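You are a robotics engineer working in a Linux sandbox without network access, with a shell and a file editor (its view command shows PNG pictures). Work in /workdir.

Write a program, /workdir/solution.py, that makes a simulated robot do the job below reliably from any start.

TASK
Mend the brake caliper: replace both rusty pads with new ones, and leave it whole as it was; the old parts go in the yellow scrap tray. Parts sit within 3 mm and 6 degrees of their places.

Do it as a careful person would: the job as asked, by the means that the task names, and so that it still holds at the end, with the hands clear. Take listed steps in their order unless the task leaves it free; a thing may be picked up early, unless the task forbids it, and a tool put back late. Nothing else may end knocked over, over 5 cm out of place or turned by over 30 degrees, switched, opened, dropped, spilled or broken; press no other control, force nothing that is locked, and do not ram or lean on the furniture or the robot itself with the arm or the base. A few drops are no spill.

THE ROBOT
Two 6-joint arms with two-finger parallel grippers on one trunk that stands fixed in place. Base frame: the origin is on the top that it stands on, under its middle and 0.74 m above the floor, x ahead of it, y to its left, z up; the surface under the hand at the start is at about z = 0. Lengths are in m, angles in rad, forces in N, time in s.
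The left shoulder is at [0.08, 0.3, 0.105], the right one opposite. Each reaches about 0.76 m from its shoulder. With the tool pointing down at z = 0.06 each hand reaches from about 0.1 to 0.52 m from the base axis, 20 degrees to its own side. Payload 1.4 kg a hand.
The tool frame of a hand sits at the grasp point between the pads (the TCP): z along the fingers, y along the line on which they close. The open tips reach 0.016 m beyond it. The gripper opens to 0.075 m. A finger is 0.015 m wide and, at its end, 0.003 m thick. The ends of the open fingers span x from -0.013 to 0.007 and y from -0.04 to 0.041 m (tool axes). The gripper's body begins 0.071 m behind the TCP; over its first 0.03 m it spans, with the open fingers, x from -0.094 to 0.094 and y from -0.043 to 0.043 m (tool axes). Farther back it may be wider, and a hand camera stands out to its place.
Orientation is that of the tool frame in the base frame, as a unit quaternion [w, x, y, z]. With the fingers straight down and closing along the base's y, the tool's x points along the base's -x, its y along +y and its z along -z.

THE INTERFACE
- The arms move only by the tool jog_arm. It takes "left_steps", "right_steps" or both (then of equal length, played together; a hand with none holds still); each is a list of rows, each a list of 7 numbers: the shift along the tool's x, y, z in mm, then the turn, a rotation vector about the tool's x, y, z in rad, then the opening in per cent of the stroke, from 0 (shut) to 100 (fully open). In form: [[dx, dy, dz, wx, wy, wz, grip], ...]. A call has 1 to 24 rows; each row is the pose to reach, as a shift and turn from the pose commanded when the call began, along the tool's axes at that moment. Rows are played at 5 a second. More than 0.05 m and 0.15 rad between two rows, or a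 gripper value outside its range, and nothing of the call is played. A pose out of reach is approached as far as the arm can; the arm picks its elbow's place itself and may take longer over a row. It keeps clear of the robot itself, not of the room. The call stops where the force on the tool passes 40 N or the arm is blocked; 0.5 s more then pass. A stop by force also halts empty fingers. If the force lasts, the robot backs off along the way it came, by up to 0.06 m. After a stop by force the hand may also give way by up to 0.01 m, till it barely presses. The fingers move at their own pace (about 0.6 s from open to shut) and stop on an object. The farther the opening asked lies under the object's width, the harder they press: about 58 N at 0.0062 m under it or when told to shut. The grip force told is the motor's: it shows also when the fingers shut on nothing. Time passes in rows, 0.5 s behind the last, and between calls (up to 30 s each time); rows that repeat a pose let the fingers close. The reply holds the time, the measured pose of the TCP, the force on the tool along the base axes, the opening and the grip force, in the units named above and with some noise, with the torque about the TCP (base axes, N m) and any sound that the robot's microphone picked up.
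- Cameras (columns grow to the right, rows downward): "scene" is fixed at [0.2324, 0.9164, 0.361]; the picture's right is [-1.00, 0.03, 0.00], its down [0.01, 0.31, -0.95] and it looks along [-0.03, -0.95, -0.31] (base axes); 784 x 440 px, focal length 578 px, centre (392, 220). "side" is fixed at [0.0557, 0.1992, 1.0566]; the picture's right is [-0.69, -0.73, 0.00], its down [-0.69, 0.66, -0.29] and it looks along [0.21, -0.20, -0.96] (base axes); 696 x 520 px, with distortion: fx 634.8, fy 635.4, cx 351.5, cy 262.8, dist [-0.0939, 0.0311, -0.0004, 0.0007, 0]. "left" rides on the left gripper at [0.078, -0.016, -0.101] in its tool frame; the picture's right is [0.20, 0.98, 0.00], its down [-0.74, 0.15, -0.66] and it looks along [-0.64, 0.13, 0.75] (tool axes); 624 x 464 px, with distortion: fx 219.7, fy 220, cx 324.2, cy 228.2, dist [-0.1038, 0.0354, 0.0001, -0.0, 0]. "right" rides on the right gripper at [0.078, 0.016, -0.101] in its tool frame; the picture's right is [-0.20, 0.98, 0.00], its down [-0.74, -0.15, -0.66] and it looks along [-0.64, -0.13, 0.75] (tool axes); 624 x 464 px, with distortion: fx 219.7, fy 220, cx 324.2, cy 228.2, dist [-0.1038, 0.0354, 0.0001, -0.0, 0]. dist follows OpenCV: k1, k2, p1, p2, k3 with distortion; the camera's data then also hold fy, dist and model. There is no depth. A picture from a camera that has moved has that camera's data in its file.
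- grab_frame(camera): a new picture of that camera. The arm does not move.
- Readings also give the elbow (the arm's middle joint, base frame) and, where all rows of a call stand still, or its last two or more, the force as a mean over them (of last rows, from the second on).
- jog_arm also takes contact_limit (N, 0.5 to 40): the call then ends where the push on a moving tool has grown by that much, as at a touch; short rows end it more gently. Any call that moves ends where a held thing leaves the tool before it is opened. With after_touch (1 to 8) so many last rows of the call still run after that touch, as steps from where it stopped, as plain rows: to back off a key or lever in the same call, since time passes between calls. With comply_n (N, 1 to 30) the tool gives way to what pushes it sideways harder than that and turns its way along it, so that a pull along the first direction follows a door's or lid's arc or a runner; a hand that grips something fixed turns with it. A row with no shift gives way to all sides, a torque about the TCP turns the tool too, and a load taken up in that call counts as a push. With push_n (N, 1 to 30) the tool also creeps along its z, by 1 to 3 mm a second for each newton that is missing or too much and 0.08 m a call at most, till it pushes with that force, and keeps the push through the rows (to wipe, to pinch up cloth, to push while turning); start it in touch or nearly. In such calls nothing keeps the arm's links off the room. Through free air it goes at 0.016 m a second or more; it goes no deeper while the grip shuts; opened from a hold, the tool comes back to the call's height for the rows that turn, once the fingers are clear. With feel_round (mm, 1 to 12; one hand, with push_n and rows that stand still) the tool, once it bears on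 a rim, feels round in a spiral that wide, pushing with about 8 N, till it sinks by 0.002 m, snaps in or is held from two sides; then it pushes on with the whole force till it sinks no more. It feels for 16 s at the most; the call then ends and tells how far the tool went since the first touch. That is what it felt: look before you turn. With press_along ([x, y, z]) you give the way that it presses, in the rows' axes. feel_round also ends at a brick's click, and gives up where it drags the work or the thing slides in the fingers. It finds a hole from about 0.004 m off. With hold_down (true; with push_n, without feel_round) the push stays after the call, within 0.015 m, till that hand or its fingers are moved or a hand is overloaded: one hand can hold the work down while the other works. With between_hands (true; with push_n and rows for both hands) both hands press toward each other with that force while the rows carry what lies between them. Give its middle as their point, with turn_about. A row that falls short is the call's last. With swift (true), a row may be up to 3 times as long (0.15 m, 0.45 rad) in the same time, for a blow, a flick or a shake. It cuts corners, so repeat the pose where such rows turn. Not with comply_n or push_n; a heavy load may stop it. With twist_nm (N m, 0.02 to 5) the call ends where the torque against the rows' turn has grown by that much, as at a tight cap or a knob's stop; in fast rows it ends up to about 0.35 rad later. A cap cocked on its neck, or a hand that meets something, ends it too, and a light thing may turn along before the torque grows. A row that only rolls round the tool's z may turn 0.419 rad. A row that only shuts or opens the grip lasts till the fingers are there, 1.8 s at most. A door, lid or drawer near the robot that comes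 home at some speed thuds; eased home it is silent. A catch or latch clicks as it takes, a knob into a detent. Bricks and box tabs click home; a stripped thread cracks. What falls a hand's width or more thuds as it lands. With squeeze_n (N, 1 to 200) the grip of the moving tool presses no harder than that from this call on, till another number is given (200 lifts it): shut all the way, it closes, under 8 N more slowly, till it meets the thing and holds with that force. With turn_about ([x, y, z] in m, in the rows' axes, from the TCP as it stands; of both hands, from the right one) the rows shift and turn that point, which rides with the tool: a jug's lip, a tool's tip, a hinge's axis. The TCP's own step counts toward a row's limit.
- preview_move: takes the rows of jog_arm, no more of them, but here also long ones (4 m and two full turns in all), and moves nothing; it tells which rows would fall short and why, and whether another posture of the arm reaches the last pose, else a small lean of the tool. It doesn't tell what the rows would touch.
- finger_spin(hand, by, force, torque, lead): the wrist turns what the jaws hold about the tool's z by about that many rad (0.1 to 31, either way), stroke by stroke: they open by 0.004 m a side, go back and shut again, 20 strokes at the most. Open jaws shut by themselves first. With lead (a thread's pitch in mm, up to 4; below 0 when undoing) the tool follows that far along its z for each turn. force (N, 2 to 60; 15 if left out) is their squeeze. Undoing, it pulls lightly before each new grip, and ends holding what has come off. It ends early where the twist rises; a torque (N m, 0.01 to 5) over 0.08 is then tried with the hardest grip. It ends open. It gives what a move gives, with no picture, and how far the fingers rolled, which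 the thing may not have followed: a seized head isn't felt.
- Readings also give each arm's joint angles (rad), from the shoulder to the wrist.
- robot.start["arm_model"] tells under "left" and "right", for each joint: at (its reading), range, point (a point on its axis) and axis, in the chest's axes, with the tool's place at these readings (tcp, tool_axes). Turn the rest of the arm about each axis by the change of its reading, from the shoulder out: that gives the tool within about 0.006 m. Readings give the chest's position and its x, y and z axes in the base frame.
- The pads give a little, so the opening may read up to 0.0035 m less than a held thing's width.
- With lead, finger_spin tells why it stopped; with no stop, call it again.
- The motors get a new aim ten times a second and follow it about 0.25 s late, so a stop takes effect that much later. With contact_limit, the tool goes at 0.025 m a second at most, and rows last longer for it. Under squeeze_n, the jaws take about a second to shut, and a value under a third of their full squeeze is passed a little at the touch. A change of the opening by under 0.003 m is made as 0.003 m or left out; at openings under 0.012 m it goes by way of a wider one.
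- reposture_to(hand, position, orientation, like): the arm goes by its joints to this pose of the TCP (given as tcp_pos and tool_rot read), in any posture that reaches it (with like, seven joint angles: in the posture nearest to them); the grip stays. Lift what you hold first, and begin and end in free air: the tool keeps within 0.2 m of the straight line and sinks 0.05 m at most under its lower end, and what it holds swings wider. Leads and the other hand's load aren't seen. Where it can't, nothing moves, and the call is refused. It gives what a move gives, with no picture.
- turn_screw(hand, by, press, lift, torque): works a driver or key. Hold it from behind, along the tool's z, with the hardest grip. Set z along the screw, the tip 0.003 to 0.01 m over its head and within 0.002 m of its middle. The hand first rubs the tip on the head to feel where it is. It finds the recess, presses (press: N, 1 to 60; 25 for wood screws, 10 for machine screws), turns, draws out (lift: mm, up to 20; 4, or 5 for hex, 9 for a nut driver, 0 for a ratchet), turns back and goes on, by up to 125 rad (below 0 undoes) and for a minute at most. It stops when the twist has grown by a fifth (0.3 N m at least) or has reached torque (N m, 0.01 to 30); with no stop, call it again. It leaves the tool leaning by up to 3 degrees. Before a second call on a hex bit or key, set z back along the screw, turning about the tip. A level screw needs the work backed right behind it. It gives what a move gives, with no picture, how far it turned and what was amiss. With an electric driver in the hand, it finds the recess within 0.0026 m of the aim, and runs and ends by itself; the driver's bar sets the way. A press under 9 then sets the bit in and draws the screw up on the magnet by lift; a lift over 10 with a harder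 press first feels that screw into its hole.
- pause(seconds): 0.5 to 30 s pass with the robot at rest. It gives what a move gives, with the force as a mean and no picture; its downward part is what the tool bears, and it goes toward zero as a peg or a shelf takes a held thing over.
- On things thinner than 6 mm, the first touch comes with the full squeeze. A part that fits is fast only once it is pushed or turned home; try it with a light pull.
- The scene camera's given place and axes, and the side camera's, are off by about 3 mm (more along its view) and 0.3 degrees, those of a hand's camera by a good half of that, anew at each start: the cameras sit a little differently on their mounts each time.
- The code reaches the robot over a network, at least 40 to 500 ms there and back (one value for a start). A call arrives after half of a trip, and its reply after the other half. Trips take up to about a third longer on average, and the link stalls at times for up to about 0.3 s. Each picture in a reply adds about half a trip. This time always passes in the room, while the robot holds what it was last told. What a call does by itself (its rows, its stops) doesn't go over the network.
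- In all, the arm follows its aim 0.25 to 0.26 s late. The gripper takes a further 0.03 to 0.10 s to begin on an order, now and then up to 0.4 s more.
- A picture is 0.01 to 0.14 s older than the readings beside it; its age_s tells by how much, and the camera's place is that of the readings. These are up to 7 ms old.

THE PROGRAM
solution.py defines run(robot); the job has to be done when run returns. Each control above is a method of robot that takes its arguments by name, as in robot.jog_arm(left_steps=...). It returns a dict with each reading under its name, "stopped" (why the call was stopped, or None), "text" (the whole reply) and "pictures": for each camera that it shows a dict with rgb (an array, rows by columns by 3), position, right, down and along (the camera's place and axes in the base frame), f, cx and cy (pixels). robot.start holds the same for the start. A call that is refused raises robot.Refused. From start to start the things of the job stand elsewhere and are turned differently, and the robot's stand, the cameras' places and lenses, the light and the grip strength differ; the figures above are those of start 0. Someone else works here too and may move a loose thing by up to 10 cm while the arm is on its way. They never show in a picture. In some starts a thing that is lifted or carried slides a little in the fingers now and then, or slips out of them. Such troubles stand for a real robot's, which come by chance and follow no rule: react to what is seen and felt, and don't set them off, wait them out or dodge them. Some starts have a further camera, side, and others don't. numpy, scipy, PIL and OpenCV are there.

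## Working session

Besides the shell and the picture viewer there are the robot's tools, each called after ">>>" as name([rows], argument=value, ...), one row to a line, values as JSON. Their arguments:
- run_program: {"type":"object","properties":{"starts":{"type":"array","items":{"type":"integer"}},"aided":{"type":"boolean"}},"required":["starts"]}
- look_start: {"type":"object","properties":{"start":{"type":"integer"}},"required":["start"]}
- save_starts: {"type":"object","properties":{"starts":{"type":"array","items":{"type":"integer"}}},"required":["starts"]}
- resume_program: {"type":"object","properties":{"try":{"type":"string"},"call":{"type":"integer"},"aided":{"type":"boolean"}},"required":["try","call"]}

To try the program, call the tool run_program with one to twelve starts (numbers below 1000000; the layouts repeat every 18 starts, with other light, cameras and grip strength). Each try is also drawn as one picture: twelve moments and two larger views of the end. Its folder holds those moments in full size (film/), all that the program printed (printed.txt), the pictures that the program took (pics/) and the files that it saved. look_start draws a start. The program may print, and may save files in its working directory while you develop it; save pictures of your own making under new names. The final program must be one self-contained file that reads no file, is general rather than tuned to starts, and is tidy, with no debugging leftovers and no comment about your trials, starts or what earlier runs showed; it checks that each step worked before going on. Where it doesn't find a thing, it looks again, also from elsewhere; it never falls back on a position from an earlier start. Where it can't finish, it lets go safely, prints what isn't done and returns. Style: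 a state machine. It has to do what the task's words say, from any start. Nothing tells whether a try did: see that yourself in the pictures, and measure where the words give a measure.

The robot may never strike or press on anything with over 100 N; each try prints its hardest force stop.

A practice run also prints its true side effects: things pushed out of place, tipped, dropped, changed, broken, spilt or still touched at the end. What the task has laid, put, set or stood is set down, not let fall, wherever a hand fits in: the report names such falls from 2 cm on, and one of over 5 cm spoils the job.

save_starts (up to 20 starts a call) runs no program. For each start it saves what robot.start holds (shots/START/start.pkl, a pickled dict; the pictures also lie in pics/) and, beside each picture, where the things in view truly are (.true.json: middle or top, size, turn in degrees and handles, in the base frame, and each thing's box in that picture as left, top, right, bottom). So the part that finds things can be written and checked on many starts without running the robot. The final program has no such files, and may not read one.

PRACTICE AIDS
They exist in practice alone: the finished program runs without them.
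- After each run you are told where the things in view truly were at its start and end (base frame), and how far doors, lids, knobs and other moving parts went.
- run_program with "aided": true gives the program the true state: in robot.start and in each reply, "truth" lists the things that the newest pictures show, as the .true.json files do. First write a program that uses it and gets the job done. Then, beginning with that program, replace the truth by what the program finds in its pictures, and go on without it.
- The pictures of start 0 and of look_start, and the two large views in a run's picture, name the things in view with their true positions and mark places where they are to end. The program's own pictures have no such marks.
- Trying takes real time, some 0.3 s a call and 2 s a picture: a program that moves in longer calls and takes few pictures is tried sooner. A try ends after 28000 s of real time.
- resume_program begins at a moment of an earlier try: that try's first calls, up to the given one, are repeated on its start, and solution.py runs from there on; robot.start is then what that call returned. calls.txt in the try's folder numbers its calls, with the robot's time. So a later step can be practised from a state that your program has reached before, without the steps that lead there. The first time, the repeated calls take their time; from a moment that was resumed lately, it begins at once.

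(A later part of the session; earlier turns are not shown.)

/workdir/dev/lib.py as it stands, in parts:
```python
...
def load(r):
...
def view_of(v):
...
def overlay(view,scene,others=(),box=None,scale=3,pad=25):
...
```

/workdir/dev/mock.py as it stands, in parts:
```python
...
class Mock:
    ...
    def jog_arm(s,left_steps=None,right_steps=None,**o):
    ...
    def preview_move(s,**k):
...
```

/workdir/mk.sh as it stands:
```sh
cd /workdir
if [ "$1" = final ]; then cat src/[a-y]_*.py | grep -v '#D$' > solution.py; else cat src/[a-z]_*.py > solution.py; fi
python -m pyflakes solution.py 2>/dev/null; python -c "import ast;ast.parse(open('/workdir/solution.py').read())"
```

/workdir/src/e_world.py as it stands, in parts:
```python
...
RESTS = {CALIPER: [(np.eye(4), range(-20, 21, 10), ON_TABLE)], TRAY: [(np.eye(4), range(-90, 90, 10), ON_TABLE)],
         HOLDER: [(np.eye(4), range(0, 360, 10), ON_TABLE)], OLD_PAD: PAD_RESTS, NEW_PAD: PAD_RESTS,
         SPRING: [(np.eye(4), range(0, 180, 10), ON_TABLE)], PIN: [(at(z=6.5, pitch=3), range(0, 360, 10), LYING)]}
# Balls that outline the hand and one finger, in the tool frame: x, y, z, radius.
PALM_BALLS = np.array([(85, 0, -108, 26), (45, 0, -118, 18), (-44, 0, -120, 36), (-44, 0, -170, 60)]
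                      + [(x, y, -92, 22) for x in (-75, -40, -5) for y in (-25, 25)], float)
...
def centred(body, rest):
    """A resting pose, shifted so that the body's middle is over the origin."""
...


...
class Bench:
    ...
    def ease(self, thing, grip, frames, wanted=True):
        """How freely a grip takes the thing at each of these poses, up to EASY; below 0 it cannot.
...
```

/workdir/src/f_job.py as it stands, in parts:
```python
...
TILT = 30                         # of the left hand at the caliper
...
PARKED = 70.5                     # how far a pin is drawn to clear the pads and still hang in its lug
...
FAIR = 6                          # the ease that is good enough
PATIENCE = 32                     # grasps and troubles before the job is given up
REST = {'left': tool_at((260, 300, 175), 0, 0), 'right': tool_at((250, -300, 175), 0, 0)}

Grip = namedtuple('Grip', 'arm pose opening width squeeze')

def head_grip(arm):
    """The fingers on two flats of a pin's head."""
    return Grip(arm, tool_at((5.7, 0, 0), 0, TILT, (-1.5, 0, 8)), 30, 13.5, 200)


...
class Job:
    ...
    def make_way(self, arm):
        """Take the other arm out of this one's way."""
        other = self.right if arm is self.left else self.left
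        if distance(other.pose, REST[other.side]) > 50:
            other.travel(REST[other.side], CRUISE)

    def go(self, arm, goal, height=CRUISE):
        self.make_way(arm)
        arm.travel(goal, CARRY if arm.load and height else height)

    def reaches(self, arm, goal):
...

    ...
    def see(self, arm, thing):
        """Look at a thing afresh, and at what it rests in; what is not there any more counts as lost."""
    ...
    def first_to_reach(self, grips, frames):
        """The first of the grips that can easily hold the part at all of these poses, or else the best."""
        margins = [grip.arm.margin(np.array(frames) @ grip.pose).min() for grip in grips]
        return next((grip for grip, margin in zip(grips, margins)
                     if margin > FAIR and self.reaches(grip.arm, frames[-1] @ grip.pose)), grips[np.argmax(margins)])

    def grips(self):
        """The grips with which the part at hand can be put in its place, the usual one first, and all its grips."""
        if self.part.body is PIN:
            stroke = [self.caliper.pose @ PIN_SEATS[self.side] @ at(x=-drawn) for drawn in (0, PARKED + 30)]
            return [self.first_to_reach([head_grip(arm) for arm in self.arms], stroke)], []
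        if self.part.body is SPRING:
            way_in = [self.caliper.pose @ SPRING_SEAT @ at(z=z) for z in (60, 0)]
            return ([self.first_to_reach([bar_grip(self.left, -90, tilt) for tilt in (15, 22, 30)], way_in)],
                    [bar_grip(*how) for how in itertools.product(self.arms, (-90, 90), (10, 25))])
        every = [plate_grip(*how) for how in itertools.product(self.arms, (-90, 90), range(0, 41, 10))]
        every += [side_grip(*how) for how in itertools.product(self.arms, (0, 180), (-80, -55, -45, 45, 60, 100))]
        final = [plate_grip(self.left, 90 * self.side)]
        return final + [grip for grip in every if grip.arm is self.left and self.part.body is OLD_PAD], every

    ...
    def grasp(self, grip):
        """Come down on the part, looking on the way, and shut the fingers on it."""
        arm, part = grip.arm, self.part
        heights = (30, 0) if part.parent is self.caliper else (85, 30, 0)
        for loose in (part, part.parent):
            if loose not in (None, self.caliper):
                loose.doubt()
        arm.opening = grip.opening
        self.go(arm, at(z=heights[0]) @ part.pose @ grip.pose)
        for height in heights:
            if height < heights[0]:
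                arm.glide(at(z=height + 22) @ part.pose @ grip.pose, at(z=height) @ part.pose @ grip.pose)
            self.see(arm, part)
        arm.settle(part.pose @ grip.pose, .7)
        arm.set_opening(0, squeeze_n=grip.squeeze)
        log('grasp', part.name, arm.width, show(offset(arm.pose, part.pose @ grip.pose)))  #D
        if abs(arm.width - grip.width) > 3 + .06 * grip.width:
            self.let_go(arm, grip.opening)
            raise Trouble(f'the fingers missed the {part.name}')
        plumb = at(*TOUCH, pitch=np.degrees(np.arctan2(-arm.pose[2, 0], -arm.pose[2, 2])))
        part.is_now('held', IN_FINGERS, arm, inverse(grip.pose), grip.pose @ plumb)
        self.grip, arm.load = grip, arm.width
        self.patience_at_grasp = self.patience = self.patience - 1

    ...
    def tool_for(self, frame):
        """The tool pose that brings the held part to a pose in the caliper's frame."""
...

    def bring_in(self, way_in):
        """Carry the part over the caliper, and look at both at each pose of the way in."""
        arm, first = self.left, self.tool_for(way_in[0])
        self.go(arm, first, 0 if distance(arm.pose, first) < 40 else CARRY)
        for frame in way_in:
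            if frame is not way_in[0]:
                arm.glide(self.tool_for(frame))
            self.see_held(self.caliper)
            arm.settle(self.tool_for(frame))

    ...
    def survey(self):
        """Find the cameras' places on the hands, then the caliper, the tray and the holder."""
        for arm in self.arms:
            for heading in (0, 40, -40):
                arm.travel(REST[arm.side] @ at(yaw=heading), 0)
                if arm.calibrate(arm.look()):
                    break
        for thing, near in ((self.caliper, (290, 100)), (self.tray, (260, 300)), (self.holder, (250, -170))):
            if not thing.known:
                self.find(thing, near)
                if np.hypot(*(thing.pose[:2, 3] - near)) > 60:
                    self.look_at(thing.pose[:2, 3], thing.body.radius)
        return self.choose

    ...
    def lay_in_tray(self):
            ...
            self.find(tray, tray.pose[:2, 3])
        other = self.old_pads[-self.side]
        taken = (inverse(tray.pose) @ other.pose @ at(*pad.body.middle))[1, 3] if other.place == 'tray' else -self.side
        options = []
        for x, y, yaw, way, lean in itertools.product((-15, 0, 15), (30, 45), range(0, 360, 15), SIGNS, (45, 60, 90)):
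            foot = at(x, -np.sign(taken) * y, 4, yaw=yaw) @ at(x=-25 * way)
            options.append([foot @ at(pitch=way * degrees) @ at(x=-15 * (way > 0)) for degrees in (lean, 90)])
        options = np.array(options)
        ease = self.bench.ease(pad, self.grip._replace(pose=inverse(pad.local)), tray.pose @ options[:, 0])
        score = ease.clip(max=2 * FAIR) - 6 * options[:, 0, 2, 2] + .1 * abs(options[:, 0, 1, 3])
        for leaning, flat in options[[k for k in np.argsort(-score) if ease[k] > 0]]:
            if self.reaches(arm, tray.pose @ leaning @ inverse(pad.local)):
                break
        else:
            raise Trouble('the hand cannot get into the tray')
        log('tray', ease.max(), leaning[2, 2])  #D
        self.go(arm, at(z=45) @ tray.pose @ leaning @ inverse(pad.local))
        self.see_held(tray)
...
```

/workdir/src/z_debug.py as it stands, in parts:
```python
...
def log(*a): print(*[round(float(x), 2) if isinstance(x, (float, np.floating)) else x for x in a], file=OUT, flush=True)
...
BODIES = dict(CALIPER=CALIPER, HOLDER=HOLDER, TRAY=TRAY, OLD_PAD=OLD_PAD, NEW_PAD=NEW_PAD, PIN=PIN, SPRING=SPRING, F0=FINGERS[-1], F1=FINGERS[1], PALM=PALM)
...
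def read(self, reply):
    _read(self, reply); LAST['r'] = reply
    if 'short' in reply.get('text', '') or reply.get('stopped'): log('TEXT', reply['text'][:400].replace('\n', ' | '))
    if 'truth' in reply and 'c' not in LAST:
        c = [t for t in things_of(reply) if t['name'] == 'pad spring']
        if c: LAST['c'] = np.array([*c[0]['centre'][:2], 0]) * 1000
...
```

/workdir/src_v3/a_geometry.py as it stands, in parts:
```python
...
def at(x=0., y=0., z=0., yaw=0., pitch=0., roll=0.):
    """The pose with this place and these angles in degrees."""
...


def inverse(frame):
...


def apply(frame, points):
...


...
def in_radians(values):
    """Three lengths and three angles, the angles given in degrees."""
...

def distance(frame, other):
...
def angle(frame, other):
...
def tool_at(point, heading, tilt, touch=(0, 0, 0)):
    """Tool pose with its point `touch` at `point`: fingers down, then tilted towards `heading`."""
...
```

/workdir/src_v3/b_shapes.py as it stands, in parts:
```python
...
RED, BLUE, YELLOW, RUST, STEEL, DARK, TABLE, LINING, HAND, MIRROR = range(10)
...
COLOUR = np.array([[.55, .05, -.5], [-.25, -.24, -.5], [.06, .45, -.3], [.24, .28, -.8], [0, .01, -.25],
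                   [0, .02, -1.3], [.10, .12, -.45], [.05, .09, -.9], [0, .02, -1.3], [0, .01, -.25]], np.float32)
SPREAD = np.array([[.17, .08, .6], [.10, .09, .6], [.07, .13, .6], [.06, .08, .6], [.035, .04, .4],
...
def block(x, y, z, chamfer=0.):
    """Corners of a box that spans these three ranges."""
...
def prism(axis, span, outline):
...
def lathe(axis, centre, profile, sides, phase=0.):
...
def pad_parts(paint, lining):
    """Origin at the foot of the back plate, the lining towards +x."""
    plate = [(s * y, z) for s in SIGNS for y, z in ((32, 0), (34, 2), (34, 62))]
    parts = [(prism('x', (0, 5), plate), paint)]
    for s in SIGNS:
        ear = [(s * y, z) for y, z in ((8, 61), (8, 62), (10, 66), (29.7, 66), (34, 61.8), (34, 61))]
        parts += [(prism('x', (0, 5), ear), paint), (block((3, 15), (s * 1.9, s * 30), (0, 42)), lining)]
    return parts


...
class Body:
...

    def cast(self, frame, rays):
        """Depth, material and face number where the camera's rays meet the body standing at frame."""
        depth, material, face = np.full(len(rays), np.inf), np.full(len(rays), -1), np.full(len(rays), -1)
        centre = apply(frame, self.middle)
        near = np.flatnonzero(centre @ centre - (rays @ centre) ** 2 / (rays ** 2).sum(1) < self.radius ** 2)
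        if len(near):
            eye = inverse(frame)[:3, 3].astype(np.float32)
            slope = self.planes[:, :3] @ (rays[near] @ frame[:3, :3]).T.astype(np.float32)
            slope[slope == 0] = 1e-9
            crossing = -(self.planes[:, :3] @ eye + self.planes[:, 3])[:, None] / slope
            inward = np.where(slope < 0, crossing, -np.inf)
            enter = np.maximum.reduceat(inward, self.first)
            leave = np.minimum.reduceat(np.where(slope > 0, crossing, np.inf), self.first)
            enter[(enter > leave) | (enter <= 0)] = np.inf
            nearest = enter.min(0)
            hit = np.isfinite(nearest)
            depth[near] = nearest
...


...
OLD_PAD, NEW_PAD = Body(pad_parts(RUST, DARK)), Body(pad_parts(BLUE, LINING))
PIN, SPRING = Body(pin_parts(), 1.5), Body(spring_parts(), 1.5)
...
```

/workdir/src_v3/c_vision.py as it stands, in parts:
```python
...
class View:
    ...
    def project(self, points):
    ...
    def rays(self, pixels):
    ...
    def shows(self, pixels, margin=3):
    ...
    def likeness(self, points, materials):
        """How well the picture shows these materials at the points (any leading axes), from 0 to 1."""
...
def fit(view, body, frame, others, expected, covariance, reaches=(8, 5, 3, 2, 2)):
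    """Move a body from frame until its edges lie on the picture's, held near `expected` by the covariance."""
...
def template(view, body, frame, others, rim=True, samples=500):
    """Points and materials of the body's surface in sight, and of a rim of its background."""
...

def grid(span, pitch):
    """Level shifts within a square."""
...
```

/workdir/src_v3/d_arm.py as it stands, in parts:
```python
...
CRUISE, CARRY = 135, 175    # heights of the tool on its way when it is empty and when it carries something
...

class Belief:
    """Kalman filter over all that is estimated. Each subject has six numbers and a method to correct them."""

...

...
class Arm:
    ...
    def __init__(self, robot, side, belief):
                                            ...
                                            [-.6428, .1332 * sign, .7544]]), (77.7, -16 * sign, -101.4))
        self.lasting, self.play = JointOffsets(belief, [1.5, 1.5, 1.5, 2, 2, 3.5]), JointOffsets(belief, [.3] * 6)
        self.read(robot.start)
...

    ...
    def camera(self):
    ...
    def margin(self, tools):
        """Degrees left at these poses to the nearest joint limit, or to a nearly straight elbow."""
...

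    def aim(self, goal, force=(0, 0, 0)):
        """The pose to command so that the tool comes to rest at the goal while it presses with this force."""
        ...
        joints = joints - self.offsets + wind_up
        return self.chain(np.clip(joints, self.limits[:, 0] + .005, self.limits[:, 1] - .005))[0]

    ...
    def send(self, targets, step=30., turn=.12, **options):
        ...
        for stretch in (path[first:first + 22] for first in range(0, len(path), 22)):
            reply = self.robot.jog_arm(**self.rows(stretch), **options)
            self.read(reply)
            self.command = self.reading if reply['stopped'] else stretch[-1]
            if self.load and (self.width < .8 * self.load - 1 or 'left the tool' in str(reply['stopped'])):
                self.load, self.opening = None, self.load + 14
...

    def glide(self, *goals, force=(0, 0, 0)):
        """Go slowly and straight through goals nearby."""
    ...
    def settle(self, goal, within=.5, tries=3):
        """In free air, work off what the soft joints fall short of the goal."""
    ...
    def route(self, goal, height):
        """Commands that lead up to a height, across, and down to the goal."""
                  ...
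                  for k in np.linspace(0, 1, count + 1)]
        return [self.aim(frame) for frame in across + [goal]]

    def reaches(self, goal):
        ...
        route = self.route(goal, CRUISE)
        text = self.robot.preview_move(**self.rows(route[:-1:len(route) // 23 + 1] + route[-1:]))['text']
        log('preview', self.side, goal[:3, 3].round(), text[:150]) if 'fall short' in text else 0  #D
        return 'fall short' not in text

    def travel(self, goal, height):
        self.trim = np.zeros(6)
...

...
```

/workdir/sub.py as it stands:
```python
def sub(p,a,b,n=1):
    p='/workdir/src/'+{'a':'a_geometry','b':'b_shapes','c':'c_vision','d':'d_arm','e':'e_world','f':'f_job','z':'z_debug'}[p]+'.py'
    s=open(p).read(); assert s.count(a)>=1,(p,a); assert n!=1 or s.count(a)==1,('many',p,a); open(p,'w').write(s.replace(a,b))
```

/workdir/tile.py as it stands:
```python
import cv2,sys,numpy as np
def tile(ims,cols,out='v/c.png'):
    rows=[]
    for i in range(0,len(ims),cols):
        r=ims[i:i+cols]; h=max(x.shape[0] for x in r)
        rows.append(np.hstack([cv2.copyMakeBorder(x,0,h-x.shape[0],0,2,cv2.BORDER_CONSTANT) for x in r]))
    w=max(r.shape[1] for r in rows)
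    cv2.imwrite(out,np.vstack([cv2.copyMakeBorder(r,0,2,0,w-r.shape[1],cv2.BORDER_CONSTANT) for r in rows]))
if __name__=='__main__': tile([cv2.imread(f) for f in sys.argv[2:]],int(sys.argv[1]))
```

View /workdir/v/c.png

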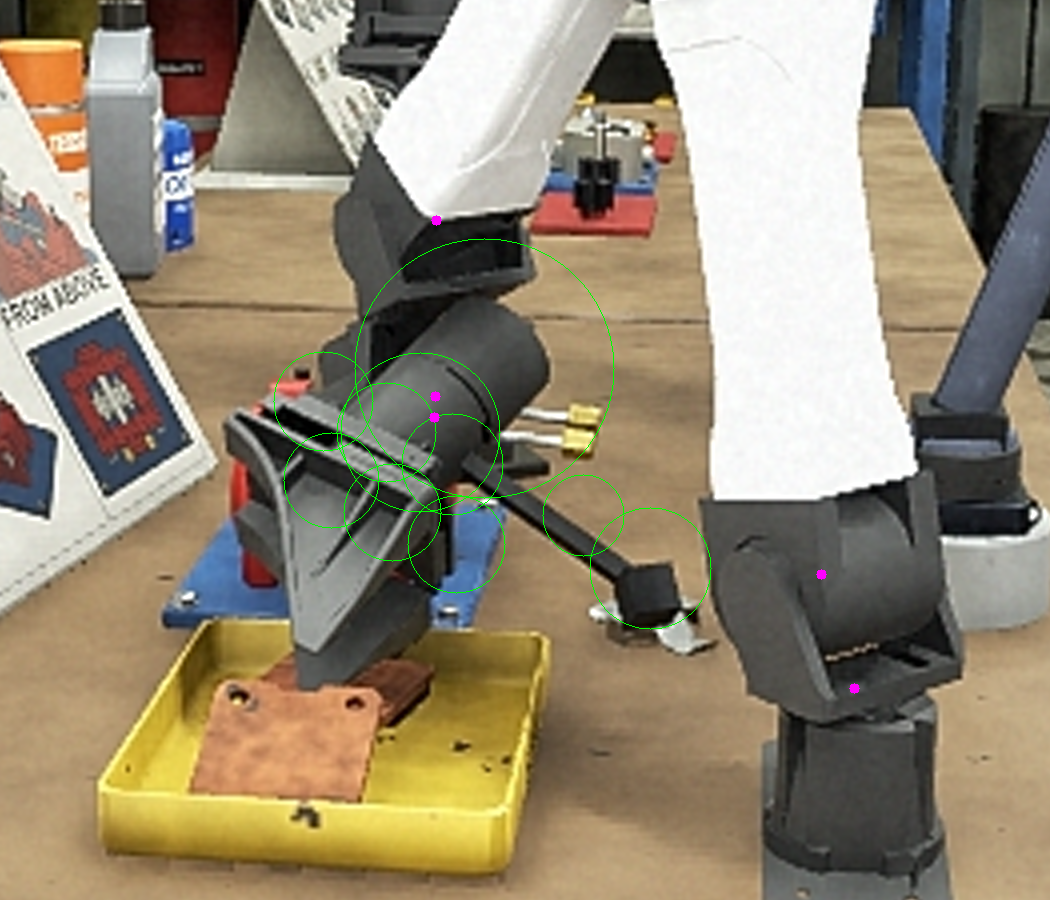

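```bash
cd /workdir && cat > /tmp/p4.py <<'E'
import sys; sys.path.insert(0,'/workdir')
from sub import sub
sub('e',"(-44, 0, -170, 60)]","(-44, 0, -170, 60), (-108, 0, -167, 42)]")
sub('f','''REST = {'left': tool_at((260, 300, 175), 0, 0), 'right': tool_at((250, -300, 175), 0, 0)}
''','')
sub('d','''        self.lasting, self.play = ''','''        self.away = tool_at((200, 490 * sign, 170), 55 * sign, 20)
        self.lasting, self.play = ''')
sub('f','''        if distance(other.pose, REST[other.side]) > 50:
            other.travel(REST[other.side], CRUISE)''','''        if distance(other.pose, other.away) > 50:
            other.travel(other.away)''')
sub('f',"arm.travel(REST[arm.side] @ at(yaw=heading), 0)","arm.travel(tool_at((280, 300 * arm.sign, 150), heading, 8))")
sub('f','''    def go(self, arm, goal, height=CRUISE):
        self.make_way(arm)
        arm.travel(goal, CARRY if arm.load and height else height)
''','''    def go(self, arm, goal):
        self.make_way(arm)
        arm.travel(goal, CARRY if arm.load and self.part is not self.spring else CRUISE)
''')
sub('f','''        self.go(arm, first, 0 if distance(arm.pose, first) < 40 else CARRY)
        for frame in way_in:
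            if frame is not way_in[0]:
                arm.glide(self.tool_for(frame))
''','''        if distance(arm.pose, first) > 40:
            self.go(arm, first)
        for frame in way_in:
            if distance(arm.pose, self.tool_for(frame)) > 3:
                arm.glide(self.tool_for(frame))
''')
sub('d',"def travel(self, goal, height):","def travel(self, goal, height=CRUISE):")
sub('d','''    def aim(self, goal, force=(0, 0, 0)):''','''    def aim(self, goal, force=(0, 0, 0), leeway=.005):''')
sub('d',"self.limits[:, 0] + .005, self.limits[:, 1] - .005","self.limits[:, 0] + leeway, self.limits[:, 1] - leeway")
sub('d',"return [self.aim(frame) for frame in across + [goal]]","return [self.aim(frame, leeway=.05) for frame in across] + [self.aim(goal)]")
sub('d','''        text = self.robot.preview_move(**self.rows(route[:-1:len(route) // 23 + 1] + route[-1:]))['text']
        log('preview', self.side, goal[:3, 3].round(), text[:150]) if 'fall short' in text else 0  #D
        return 'fall short' not in text
''','''        route = route[:-1:len(route) // 23 + 1] + route[-1:]
        text = self.robot.preview_move(**self.rows(route))['text']
        log('preview', self.side, goal[:3, 3].round(), len(route), text[:150]) if 'fall short' in text else 0  #D
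        return not falls_short(text, len(route)) and "robot's body" not in text
''')
sub('d','''class Belief:''','''def falls_short(text, row):
    """Whether the robot's reply names this row among those that it cannot reach."""
    return f' {row} (row ' in text


class Belief:''')
sub('d','''            reply = self.robot.jog_arm(**self.rows(stretch), **options)
            self.read(reply)
            self.command = self.reading if reply['stopped'] else stretch[-1]
''','''            lead = inverse(self.reading) @ self.command
            reply = self.robot.jog_arm(**self.rows(stretch), **options)
            self.read(reply)
            self.command = (self.reading if reply['stopped'] else
                            self.reading @ lead if falls_short(reply['text'], len(stretch)) else stretch[-1])
''')
sub('f','''def head_grip(arm):
    """The fingers on two flats of a pin's head."""
    return Grip(arm, tool_at((5.7, 0, 0), 0, TILT, (-1.5, 0, 8)), 30, 13.5, 200)
''','''def head_grip(arm, tilt):
    """The fingers on two flats of a pin's head; the steeper they stand, the farther from the lug."""
    return Grip(arm, tool_at((1.2 + .15 * tilt, 0, 0), 0, tilt, (-1.5, 0, 8)), 30, 13.5, 200)
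''')
sub('f','''(0, PARKED + 30)]
            return [self.first_to_reach([head_grip(arm) for arm in self.arms], stroke)], []''','''(0, PARKED + 18)]
            return [self.first_to_reach([head_grip(self.left, tilt) for tilt in (30, 22, 15)], stroke)], []''')
sub('f','''        """The first of the grips that can easily hold the part at all of these poses, or else the best."""
        margins = [grip.arm.margin(np.array(frames) @ grip.pose).min() for grip in grips]
        return next((grip for grip, margin in zip(grips, margins)
                     if margin > FAIR and self.reaches(grip.arm, frames[-1] @ grip.pose)), grips[np.argmax(margins)])
''','''        """The first of the grips that can easily hold the part at all of these poses, or else the last."""
        return next((grip for grip in grips[:-1] if grip.arm.margin(np.array(frames) @ grip.pose).min() > FAIR
                     and self.reaches(grip.arm, frames[-1] @ grip.pose)), grips[-1])
''')
sub('f','''            self.see(arm, part)
        arm.settle(part.pose @ grip.pose, .7)
''','''            self.see(arm, part)
            arm.settle(at(z=height) @ part.pose @ grip.pose, .7 + height / 15)
''')
sub('f','''        ease = self.bench.ease(pad, self.grip._replace(pose=inverse(pad.local)), tray.pose @ options[:, 0])
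''','''        ease = np.min([self.bench.ease(pad, self.grip._replace(pose=inverse(pad.local) @ at(z=-back)),
                                       tray.pose @ options[:, 0]) for back in (0, 35)], axis=0)
''')
sub('z',"reply['text'][:400].replace('\\n', ' | ')","reply['text'].split('_elbow')[-1][:300].replace('\\n', ' | ')")
# shapes
sub('b',"[.05, .09, -.9], [0, .02, -1.3]","[.03, .06, -.7], [0, .02, -1.3]")
sub('b','''        parts += [(prism('x', (0, 5), ear), paint), (block((3, 15), (s * 1.9, s * 30), (0, 42)), lining)]
''','''        parts += [(prism('x', (0, 5), ear), paint), (block((3, 15), (s * 1.9, s * 30), (0, 42)), lining),
                  (lathe('x', (s * 24, 57.5), [(-.1, 3.7), (5.1, 3.7)], 8), DARK)]
''')
sub('b','''    def cast(self, frame, rays):''','''    def skin(self, count):
        """Points strewn evenly over the outside, with their normals and materials."""
        hulls = [(corners, ConvexHull(corners), material) for corners, material in self.parts]
        triangles = np.vstack([corners[hull.simplices] for corners, hull, _ in hulls])
        faces = np.vstack([np.c_[hull.equations[:, :3], np.full(hull.nsimplex, m)] for _, hull, m in hulls])
        areas = np.linalg.norm(np.cross(*(triangles[:, 1:] - triangles[:, :1]).swapaxes(0, 1)), axis=1).cumsum()
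        picks = np.searchsorted(areas, (np.arange(count) + .5) / count * areas[-1])
        weights = np.random.default_rng(0).dirichlet(np.ones(3), count)
        points, normals = np.einsum('nk,nkj->nj', weights, triangles[picks]), faces[picks, :3]
        heights = self.planes[:, :3] @ (points + .05 * normals).T + self.planes[:, 3:]
        outside = (np.maximum.reduceat(heights, self.first) > 0).all(0)
        return points[outside], normals[outside], faces[picks, 3][outside].astype(int)

    def cast(self, frame, rays):''')
sub('c','''def grid(span, pitch):''','''class Fall:
    """Finds a part that has fallen and may rest any way round, on the table or on other things.

    A pose counts by how much of the picture it explains better than the known scene does without it.
    """

    def __init__(self, view, camera, body, others):
        self.view, self.camera, self.body, self.others = view, camera, body, others
        self.points, self.normals, self.materials = body.skin(600)
        self.random = np.random.default_rng(0)
        columns, rows = np.meshgrid(*(np.arange(.5, size, 2) for size in view.size))
        self.depth, behind = (cv2.resize(layer.reshape(rows.shape).astype(np.float32), tuple(view.size), None, 0, 0, 0)
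                              for layer in cast(others, view.rays(np.dstack([columns, rows])))[:2])
        known = np.take_along_axis(view.classes, behind.astype(int)[..., None], 2)
        self.gain = (view.classes - known) / (view.classes + known + .2)

    def relief(self, corner):
        """Heights of the known things, every 2 mm over a square that begins at this corner."""
        above = inverse(at(*corner, 9000, roll=180)) @ self.camera
        x, y = np.meshgrid(np.arange(0, 320, 2), np.arange(0, 320, 2), indexing='ij')
        scene = [(body, above @ frame) for body, frame in self.others if HAND not in body.materials and body is not PIN]
        return 9000 - cast(scene, np.dstack([x, -y, 0 * x + 9000]).reshape(-1, 3) / 9000)[0].clip(max=9000).reshape(x.shape)

    def drop(self, frames, corner, relief):
        """Lower the part from these poses until it touches; returns how much of the picture each explains."""
        points = self.points @ frames[:, :3, :3].swapaxes(1, 2) + frames[:, None, :3, 3]
        x, y = np.moveaxis(np.clip((points[..., :2] - corner) / 2, 0, len(relief) - 1).astype(int), -1, 0)
        frames[:, 2, 3] += (relief[x, y] - points[..., 2]).max(1)
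        seen = (inverse(self.camera) @ frames).swapaxes(1, 2)
        points = self.points @ seen[:, :3, :3] + seen[:, 3:, :3]
        size = -((self.normals @ seen[:, :3, :3]) * points).sum(2) / (points ** 2).sum(2) ** 1.5
        pixels = self.view.project(points)
        column, row = np.moveaxis(np.clip(pixels + .5, 0, self.view.size - 1).astype(int), -1, 0)
        shown = self.view.shows(pixels, 0) & (size > 0) & (points[..., 2] < self.depth[row, column] + 4)
        return (size * shown * self.gain[row, column, self.materials]).sum(1)

    def shaken(self, frames, shift, turn):
        """The poses, each moved at random about the part's middle."""
        middles, frames = frames[:, :3, :3] @ self.body.middle + frames[:, :3, 3], frames.copy()
        turns = Rotation.from_rotvec(self.random.normal(size=middles.shape) * np.radians(turn)).as_matrix()
        frames[:, :3, :3] = turns @ frames[:, :3, :3]
        frames[:, :3, 3] = middles + self.random.normal(size=middles.shape) * shift - frames[:, :3, :3] @ self.body.middle
        return frames

    def poses(self, spot, rests):
        """Distinct poses in line of sight with a spot on the table, as (score, pose), best first."""
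        corner = np.array(spot) - 160
        relief, sight = self.relief(corner), self.camera[:3, 3] - (*spot, self.body.middle[2])
        frames = np.array([at(*spot + sight[:2] / sight[2] * height, yaw=yaw) @ rest
                           for height in (-25, 0, 0, 60) for yaw in range(0, 360, 10) for rest in rests])
        frames = self.shaken(np.repeat(frames, 3000 // len(frames), axis=0), self.body.radius / 4, 12)
        frames = frames[np.argsort(-self.drop(frames, corner, relief))[:48]]
        for scale in np.geomspace(1, .15, 10):
            trials = np.stack([frames] + [self.shaken(frames, 5 * scale, 9 * scale) for _ in range(15)], 1)
            scores = self.drop(trials.reshape(-1, 4, 4), corner, relief).reshape(len(frames), -1)
            frames = trials[np.arange(len(frames)), scores.argmax(1)]
        found = []
        for score, frame in sorted(zip(scores.max(1), frames), key=lambda entry: -entry[0]):
            if all(angle(frame, other) > 25 or distance(frame, other) > 25 for _, other in found):
                found.append((score, frame))
        return found


def grid(span, pitch):''')
E
python /tmp/p4.py && sh mk.sh && cat > dev/w3.py <<'E'
exec(open('/workdir/dev/lib.py').read())
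import time
def trial(run,k,body,spot):
    V,N=load(run); v=view_of(V[k]); ns=[n for n in N if n['view']==k and n['name'] in('caliper','holder')]
    n=ns[-1]; cam=n['camera']; others=[(BODIES[b],T) for b,T in n['others'] if b]+[(BODIES[n['body']],n['pose'])]
    t=time.time(); f=Fall(v,cam,body,others); r=f.poses(spot,[centred(body,x[0]) for x in RESTS[body]]); t=time.time()-t
    print(run,k,round(t,1),len(r)); best=None
    for s,F in r[:7]:
        P=inverse(cam)@F; cov=np.diag(in_radians((8,8,8,6,6,6))**2)
        q=fit(v,body,P,others,P,cov,(6,4,3,2,2)); tm=template(v,body,q.pose,others,False); l=v.likeness(*tm) if tm else 0; G=cam@q.pose
        print(f'   {s/r[0][0]:.2f} q{q.quality:.2f} n{q.count} l{l:.2f}',apply(G,body.middle).round(),'y',round(np.degrees(np.arctan2(G[1,1],G[0,1]))),'tilt',round(np.degrees(np.arccos(G[2,2]))),'xz',G[2,0].round(2))
        if best is None or q.quality*l>best[0]: best=(q.quality*l,q.pose)
    return overlay(v,[(body,best[1])],others)
ims=[trial('020_start14',k,NEW_PAD,(279,-154)) for k in (57,58,60,61)]+[trial('020_start17',k,NEW_PAD,(155,-24)) for k in (66,67)]
tile(ims,6)
E
python dev/w3.py
```

```text
020_start14 57 1.0 9
   1.00 q0.70 n152 l0.85 [ 267. -151.   29.] y 111 tilt 34 xz -0.54
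   1.00 q0.87 n282 l0.86 [ 272. -150.   21.] y 103 tilt 59 xz -0.85
   1.00 q0.63 n138 l0.87 [ 266. -152.   27.] y -163 tilt 89 xz -0.96
   0.99 q0.82 n266 l0.77 [ 268. -150.   26.] y 114 tilt 60 xz -0.84
   0.98 q0.70 n149 l0.81 [ 268. -151.   25.] y -74 tilt 109 xz -0.94
   0.95 q0.61 n114 l0.82 [ 264. -153.   31.] y 16 tilt 87 xz -0.98
   0.95 q0.51 n126 l0.78 [ 263. -152.   28.] y -64 tilt 119 xz -0.83
020_start14 58 0.9 11
   1.00 q0.60 n115 l0.61 [ 264. -156.   31.] y -160 tilt 84 xz -0.98
   0.97 q0.76 n156 l0.58 [ 272. -152.   20.] y -74 tilt 120 xz -0.87
   0.97 q0.66 n125 l0.55 [ 265. -156.   30.] y 20 tilt 96 xz -0.98
   0.96 q0.94 n308 l0.58 [ 272. -152.   20.] y 105 tilt 63 xz -0.89
   0.94 q0.61 n149 l0.58 [ 263. -157.   36.] y 121 tilt 36 xz -0.5
   0.94 q0.51 n106 l0.55 [ 268. -154.   24.] y 16 tilt 94 xz -0.74
   0.93 q0.51 n124 l0.57 [ 266. -154.   27.] y -65 tilt 107 xz -0.91
020_start14 60 1.0 8
   1.00 q0.87 n187 l0.91 [ 272. -152.   20.] y 104 tilt 59 xz -0.86
   0.99 q0.64 n140 l0.87 [ 268. -151.   24.] y -169 tilt 103 xz -0.95
   0.99 q0.77 n253 l0.90 [ 267. -152.   28.] y 86 tilt 63 xz -0.7
   0.98 q0.76 n184 l0.84 [ 273. -153.   18.] y -77 tilt 117 xz -0.88
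   0.97 q0.72 n237 l0.77 [ 267. -152.   25.] y 14 tilt 82 xz -0.97
   0.80 q0.17 n57 l0.76 [ 272. -152.   27.] y 85 tilt 66 xz -0.87
   0.78 q0.20 n33 l0.79 [ 270. -153.   23.] y 155 tilt 85 xz -0.84
020_start14 61 0.9 11
   1.00 q0.72 n154 l0.88 [ 271. -151.   20.] y 107 tilt 73 xz -0.96
   0.96 q0.34 n73 l0.79 [ 268. -155.   27.] y -76 tilt 105 xz -0.96
   0.96 q0.49 n147 l0.73 [ 271. -150.   19.] y -165 tilt 88 xz -0.87
   0.96 q0.59 n130 l0.80 [ 271. -152.   22.] y 16 tilt 90 xz -0.84
   0.95 q0.50 n160 l0.71 [ 266. -161.   38.] y -46 tilt 116 xz -0.57
   0.94 q0.46 n148 l0.77 [ 270. -156.   25.] y 119 tilt 80 xz -0.88
   0.93 q0.19 n57 l0.70 [ 265. -156.   33.] y -152 tilt 93 xz -1.0
020_start17 66 1.0 11
   1.00 q0.68 n232 l0.54 [138. -42.  10.] y -22 tilt 90 xz 1.0
   0.86 q0.39 n149 l0.55 [135. -48.  18.] y -37 tilt 88 xz 0.96
   0.82 q0.16 n79 l0.48 [127. -71.  38.] y -39 tilt 16 xz -0.12
   0.76 q0.20 n85 l0.48 [131. -71.  37.] y 6 tilt 10 xz -0.02
   0.72 q0.21 n90 l0.51 [129. -62.  34.] y -70 tilt 73 xz 0.73
   0.62 q0.33 n76 l0.42 [131. -59.  30.] y -109 tilt 68 xz 0.88
   0.60 q0.42 n93 l0.40 [137. -47.  15.] y -107 tilt 96 xz 0.98
020_start17 67 1.0 11
   1.00 q0.64 n222 l0.54 [139. -45.  10.] y -22 tilt 90 xz 1.0
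   0.88 q0.26 n76 l0.49 [130. -55.  22.] y -32 tilt 81 xz 0.94
   0.84 q0.18 n66 l0.43 [125. -70.  38.] y -41 tilt 13 xz 0.03
   0.77 q0.28 n76 l0.47 [129. -76.  37.] y 2 tilt 13 xz -0.0
   0.60 q0.21 n46 l0.44 [124. -78.  40.] y -50 tilt 60 xz 0.6
   0.58 q0.11 n60 l0.39 [134. -54.  22.] y 3 tilt 113 xz 0.91
   0.57 q0.37 n189 l0.33 [139. -49.  13.] y -108 tilt 96 xz 0.98
```

```bash
cd /workdir && ls && wc -l src/*.py && cat mk.sh && cat src/a_geometry.py src/b_shapes.py
```

```text
crop.py
dev
dump.py
mk.sh
o.sh
ov.py
ov2.py
pics
runs
shots
solution.py
src
src_v1
src_v2
src_v3
start0
sub.py
tile.py
v
   92 src/a_geometry.py
  175 src/b_shapes.py
  238 src/c_vision.py
  262 src/d_arm.py
  275 src/e_world.py
  539 src/f_job.py
   38 src/z_debug.py
 1619 total
cd /workdir
if [ "$1" = final ]; then cat src/[a-y]_*.py | grep -v '#D$' > solution.py; else cat src/[a-z]_*.py > solution.py; fi
python -m pyflakes solution.py 2>/dev/null; python -c "import ast;ast.parse(open('/workdir/solution.py').read())"
"""Replace both rusty pads of the brake caliper with the new ones.

The left hand draws the pins back until they hang in the near lugs, sets the spring
aside and lays the old pads in the tray. The right hand stands each new pad on the
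table so that the left one can take it the right way round and lower it into the
caliper. Then the spring goes back and the pins are pressed home.

Every thing is found by fitting its shape to the pictures of the hand cameras; the same
fits tell how far each arm truly is from its readings. Lengths are in millimetres.
"""
import itertools
from collections import namedtuple

import cv2
import numpy as np
from scipy.spatial import ConvexHull
from scipy.spatial.transform import Rotation

# ----------------------------------------------------------------------------- poses


def rotation(vector):
    return cv2.Rodrigues(np.asarray(vector, float))[0]


def turn_of(matrix):
    return Rotation.from_matrix(matrix[:3, :3]).as_rotvec()


def nearest_rotation(columns):
    u, _, vt = np.linalg.svd(np.array(columns, float).T)
    return u @ vt


def pose(axes=np.eye(3), place=(0, 0, 0)):
    result = np.eye(4)
    result[:3, :3], result[:3, 3] = axes, place
    return result


def at(x=0., y=0., z=0., yaw=0., pitch=0., roll=0.):
    """The pose with this place and these angles in degrees."""
    return pose(Rotation.from_euler('ZYX', [yaw, pitch, roll], degrees=True).as_matrix(), (x, y, z))


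def inverse(frame):
    return pose(frame[:3, :3].T, -frame[:3, :3].T @ frame[:3, 3])


def apply(frame, points):
    return np.asarray(points, float) @ frame[:3, :3].T + frame[:3, 3]


def offset(frame, origin):
    """Shift and rotation vector that lead from origin to frame."""
    return np.r_[frame[:3, 3] - origin[:3, 3], turn_of(frame @ inverse(origin))]


def nudged(frame, change):
    """The frame shifted, and turned about its own origin, by an offset."""
    return pose(rotation(change[3:]) @ frame[:3, :3], frame[:3, 3] + change[:3])


def levers(frame, point):
    """How a shift along and a turn about a frame's axes move a point that rides with it."""
    axes = np.kron(np.eye(2), frame[:3, :3])
    axes[:3] += np.cross(axes[3:].T, point - frame[:3, 3]).T
    return axes


def in_radians(values):
    """Three lengths and three angles, the angles given in degrees."""
    return np.r_[values[:3], np.radians(values[3:])]


def distance(frame, other):
    return np.linalg.norm(frame[:3, 3] - other[:3, 3])


def angle(frame, other):
    return np.degrees(np.linalg.norm(offset(frame, other)[3:]))


def yaw_of(frame):
    return np.degrees(np.arctan2(frame[1, 0], frame[0, 0]))


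def tool_at(point, heading, tilt, touch=(0, 0, 0)):
    """Tool pose with its point `touch` at `point`: fingers down, then tilted towards `heading`."""
    return at(*point, yaw=heading, pitch=180 - tilt) @ at(*-np.array(touch, float))


# ---------------------------------------------------------------------------- shapes

# Edges that border on the last two materials, the hand and steel that mirrors its surroundings, are not used.
RED, BLUE, YELLOW, RUST, STEEL, DARK, TABLE, LINING, HAND, MIRROR = range(10)
# Redness, yellowness and log brightness of each material, and their spreads.
COLOUR = np.array([[.55, .05, -.5], [-.25, -.24, -.5], [.06, .45, -.3], [.24, .28, -.8], [0, .01, -.25],
                   [0, .02, -1.3], [.10, .12, -.45], [.03, .06, -.7], [0, .02, -1.3], [0, .01, -.25]], np.float32)
SPREAD = np.array([[.17, .08, .6], [.10, .09, .6], [.07, .13, .6], [.06, .08, .6], [.035, .04, .4],
                   [.04, .05, .6], [.045, .05, .35], [.04, .05, .6], [.04, .05, .6], [.035, .04, .4]], np.float32)
SIGNS = (-1, 1)
AXES = {'x': [0, 1, 2], 'y': [1, 0, 2], 'z': [1, 2, 0]}


def block(x, y, z, chamfer=0.):
    """Corners of a box that spans these three ranges."""
    ranges = np.sort(np.array([x, y, z], float))
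    return np.array([ranges[range(3), ends] + chamfer * (1 - 2 * np.array(ends)) * (np.arange(3) != keep)
                     for ends in itertools.product((0, 1), repeat=3) for keep in range(3 if chamfer else 1)])


def prism(axis, span, outline):
    return np.array([[h, u, v] for h in span for u, v in outline], float)[:, AXES[axis]]


def lathe(axis, centre, profile, sides, phase=0.):
    turns = phase + np.arange(sides) * 2 * np.pi / sides
    return np.vstack([prism(axis, [h], centre + r * np.c_[np.cos(turns), np.sin(turns)]) for h, r in profile])


def placed(parts, frame):
    return [(apply(frame, corners), material) for corners, material in parts]


def caliper_parts():
    """Origin on the table under the middle; the pins run along x and are drawn towards -x."""
    parts = [(block((-75, 75), (-100, 100), (0, 8), 1.5), BLUE),
             (lathe('z', (31.9, -54), [(76, 4.6), (94.1, 4.6)], 10), DARK),
             (prism('x', (-5, 5), [(s * y, z) for s in SIGNS for y, z in ((35, 8), (35, 60), (12, 66))]), STEEL)]
    for s in SIGNS:
        parts += [(block((s * 22.2, s * 42), (-66, 66), (8, 76), 4), RED),
                  (block((-23, 23), (s * 35, s * 68), (30, 78), 4), RED),
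                  (lathe('x', (0, 48), [(s * 39, 25), (s * 51.5, 25), (s * 56, 20.5)], 24), RED),
                  (lathe('x', (s * 53.1, 57.2), [(-40, 6.8), (-48.7, 6.8)], 6), DARK)]
        for t in SIGNS:
            lug = [(t * 24 + u * y, z) for u in SIGNS for y, z in ((8, 70), (8, 91.8), (7.3, 93.6), (5.5, 94.3))]
            parts += [(prism('x', (s * 22.3, s * 42), lug), RED),
                      (lathe('z', (s * 65.2, t * 90.3), [(8, 6.9), (10.3, 6.9)], 12), STEEL),
                      (lathe('z', (s * 65.2, t * 90.3), [(8, 5.8), (14.1, 5.8)], 6), STEEL)]
    return parts


def pad_parts(paint, lining):
    """Origin at the foot of the back plate, the lining towards +x."""
    plate = [(s * y, z) for s in SIGNS for y, z in ((32, 0), (34, 2), (34, 62))]
    parts = [(prism('x', (0, 5), plate), paint)]
    for s in SIGNS:
        ear = [(s * y, z) for y, z in ((8, 61), (8, 62), (10, 66), (29.7, 66), (34, 61.8), (34, 61))]
        parts += [(prism('x', (0, 5), ear), paint), (block((3, 15), (s * 1.9, s * 30), (0, 42)), lining),
                  (lathe('x', (s * 24, 57.5), [(-.1, 3.7), (5.1, 3.7)], 8), DARK)]
    return parts


def pin_parts():
    """Origin at the end of the head, the shaft along +x."""
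    return [(lathe('x', (0, 0), [(0, 6.2), (1, 7.2), (15.5, 7.2), (16.5, 6.2)], 6, np.pi / 6), YELLOW),
            (lathe('x', (0, 0), [(16.5, 6.1), (17.7, 6.1)], 12), STEEL),
            (lathe('x', (0, 0), [(16.5, 2.1), (99, 2.1), (103, 1)], 12), STEEL)]


def spring_parts():
    """Origin under the middle, level with the feet of the wings; the bar runs along x."""
    wing = [(0, 12.5), (8.1, 12.5), (18, 1.5), (32.1, 1.5), (36.1, 5.2)]
    return [(block((-24.9, 24.9), (-7, 7), (12, 13)), STEEL)] + [
        (prism('x', (-9.9, 9.9), [(s * y, z - below) for y, z in stretch for below in (0, 1)]), material)
        for s in SIGNS for *stretch, material in zip(wing, wing[1:], (STEEL, STEEL, STEEL, MIRROR))]


def holder_parts():
    parts = [(block((-70, 70), (-45, 45), (0, 10), 1.5), DARK)]
    for slot, s in itertools.product((-35, 35), SIGNS):
        parts += [(block((slot + s * 8.1, slot + s * 13), (-39.3, 39.3), (3, 25)), DARK),
                  (block((slot - 9, slot + 9), (s * 35.7, s * 39.3), (3, 25)), DARK)]
    return parts


def tray_parts():
    parts = [(block((-77, 77), (-97, 97), (0, 4)), YELLOW)]
    for s in SIGNS:
        parts += [(block((s * 77, s * 80), (-97, 97), (0, 28)), YELLOW),
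                  (block((-77, 77), (s * 97, s * 100), (0, 28)), YELLOW)]
    return parts


def finger_parts(side, material):
    """One finger of the shut gripper, in the tool frame."""
    sections = [[(x, side * y, z) for x, outer in ((5.2, thick), (web, thin)) for y in (inner, outer)]
                for z, web, inner, thick, thin in ((16, -5.9, .4, 3.7, 3.7), (-3.8, -21.9, .3, 6, 3.6),
                                                   (-50, -65, 3.6, 23.4, 8), (-71, -94, 3.6, 23.4, 8))]
    return [(np.array(near + far), m) for near, far, m in zip(sections, sections[1:], (material, material, HAND))]


class Body:
    """A rigid shape of convex parts, with points along its edges for fitting it to pictures."""

    def __init__(self, parts, pitch=2.):
        self.parts = parts
        self.corners = np.vstack([corners for corners, _ in parts])
        self.materials = np.array([material for _, material in parts])
        self.middle = (self.corners.min(0) + self.corners.max(0)) / 2
        self.radius = np.linalg.norm(self.corners - self.middle, axis=1).max()
        planes, first, samples = [], [], []
        for corners, _ in parts:
            hull = ConvexHull(corners)
            normals = hull.equations[:, :3]
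            first.append(len(planes))
            planes += list(np.unique(hull.equations.round(4), axis=0))
            for face, (triangle, neighbours) in enumerate(zip(hull.simplices, hull.neighbors)):
                for opposite, other in enumerate(neighbours):
                    if other > face and normals[face] @ normals[other] < .9995:
                        a, b = corners[np.delete(triangle, opposite)]
                        length = np.linalg.norm(b - a)
                        count = int(length / pitch + .5)
                        samples += [(a + (b - a) * (k + .5) / count, (b - a) / length, normals[face], normals[other])
                                    for k in range(count)]
        self.planes, self.first = np.array(planes, np.float32), np.array(first)
        self.points, self.directions, self.normals_a, self.normals_b = np.array(samples).transpose(1, 0, 2)

    def skin(self, count):
        """Points strewn evenly over the outside, with their normals and materials."""
        hulls = [(corners, ConvexHull(corners), material) for corners, material in self.parts]
        triangles = np.vstack([corners[hull.simplices] for corners, hull, _ in hulls])
        faces = np.vstack([np.c_[hull.equations[:, :3], np.full(hull.nsimplex, m)] for _, hull, m in hulls])
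        areas = np.linalg.norm(np.cross(*(triangles[:, 1:] - triangles[:, :1]).swapaxes(0, 1)), axis=1).cumsum()
        picks = np.searchsorted(areas, (np.arange(count) + .5) / count * areas[-1])
        weights = np.random.default_rng(0).dirichlet(np.ones(3), count)
        points, normals = np.einsum('nk,nkj->nj', weights, triangles[picks]), faces[picks, :3]
        heights = self.planes[:, :3] @ (points + .05 * normals).T + self.planes[:, 3:]
        outside = (np.maximum.reduceat(heights, self.first) > 0).all(0)
        return points[outside], normals[outside], faces[picks, 3][outside].astype(int)

    def cast(self, frame, rays):
        """Depth, material and face number where the camera's rays meet the body standing at frame."""
        depth, material, face = np.full(len(rays), np.inf), np.full(len(rays), -1), np.full(len(rays), -1)
        centre = apply(frame, self.middle)
        near = np.flatnonzero(centre @ centre - (rays @ centre) ** 2 / (rays ** 2).sum(1) < self.radius ** 2)
        if len(near):
            eye = inverse(frame)[:3, 3].astype(np.float32)
            slope = self.planes[:, :3] @ (rays[near] @ frame[:3, :3]).T.astype(np.float32)
            slope[slope == 0] = 1e-9
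            crossing = -(self.planes[:, :3] @ eye + self.planes[:, 3])[:, None] / slope
            inward = np.where(slope < 0, crossing, -np.inf)
            enter = np.maximum.reduceat(inward, self.first)
            leave = np.minimum.reduceat(np.where(slope > 0, crossing, np.inf), self.first)
            enter[(enter > leave) | (enter <= 0)] = np.inf
            nearest = enter.min(0)
            hit = np.isfinite(nearest)
            depth[near] = nearest
            material[near] = np.where(hit, self.materials[enter.argmin(0)], -1)
            face[near] = np.where(hit, (inward == nearest).argmax(0), -1)
        return depth, material, face


CALIPER, HOLDER, TRAY = Body(caliper_parts(), 3), Body(holder_parts(), 3), Body(tray_parts(), 4)
OLD_PAD, NEW_PAD = Body(pad_parts(RUST, DARK)), Body(pad_parts(BLUE, LINING))
PIN, SPRING = Body(pin_parts(), 1.5), Body(spring_parts(), 1.5)
FINGERS = {side: Body(finger_parts(side, HAND), 20) for side in SIGNS}
PALM = Body([(block((-94, 30), (-60, 60), (-130, -74)), HAND)], 20)

# Where the parts belong, in the frame of the caliper or the holder.
PAD_SEATS = {-1: at(-21.5, 0, 30), 1: at(21.5, 0, 30, yaw=180)}
PIN_SEATS = {side: at(-59.7, side * 24, 87.5) for side in SIGNS}
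SPRING_SEAT = at(z=81)
HOLDER_SEATS = {side: at(side * 35 - 7.5, 0, 10) for side in SIGNS}
```

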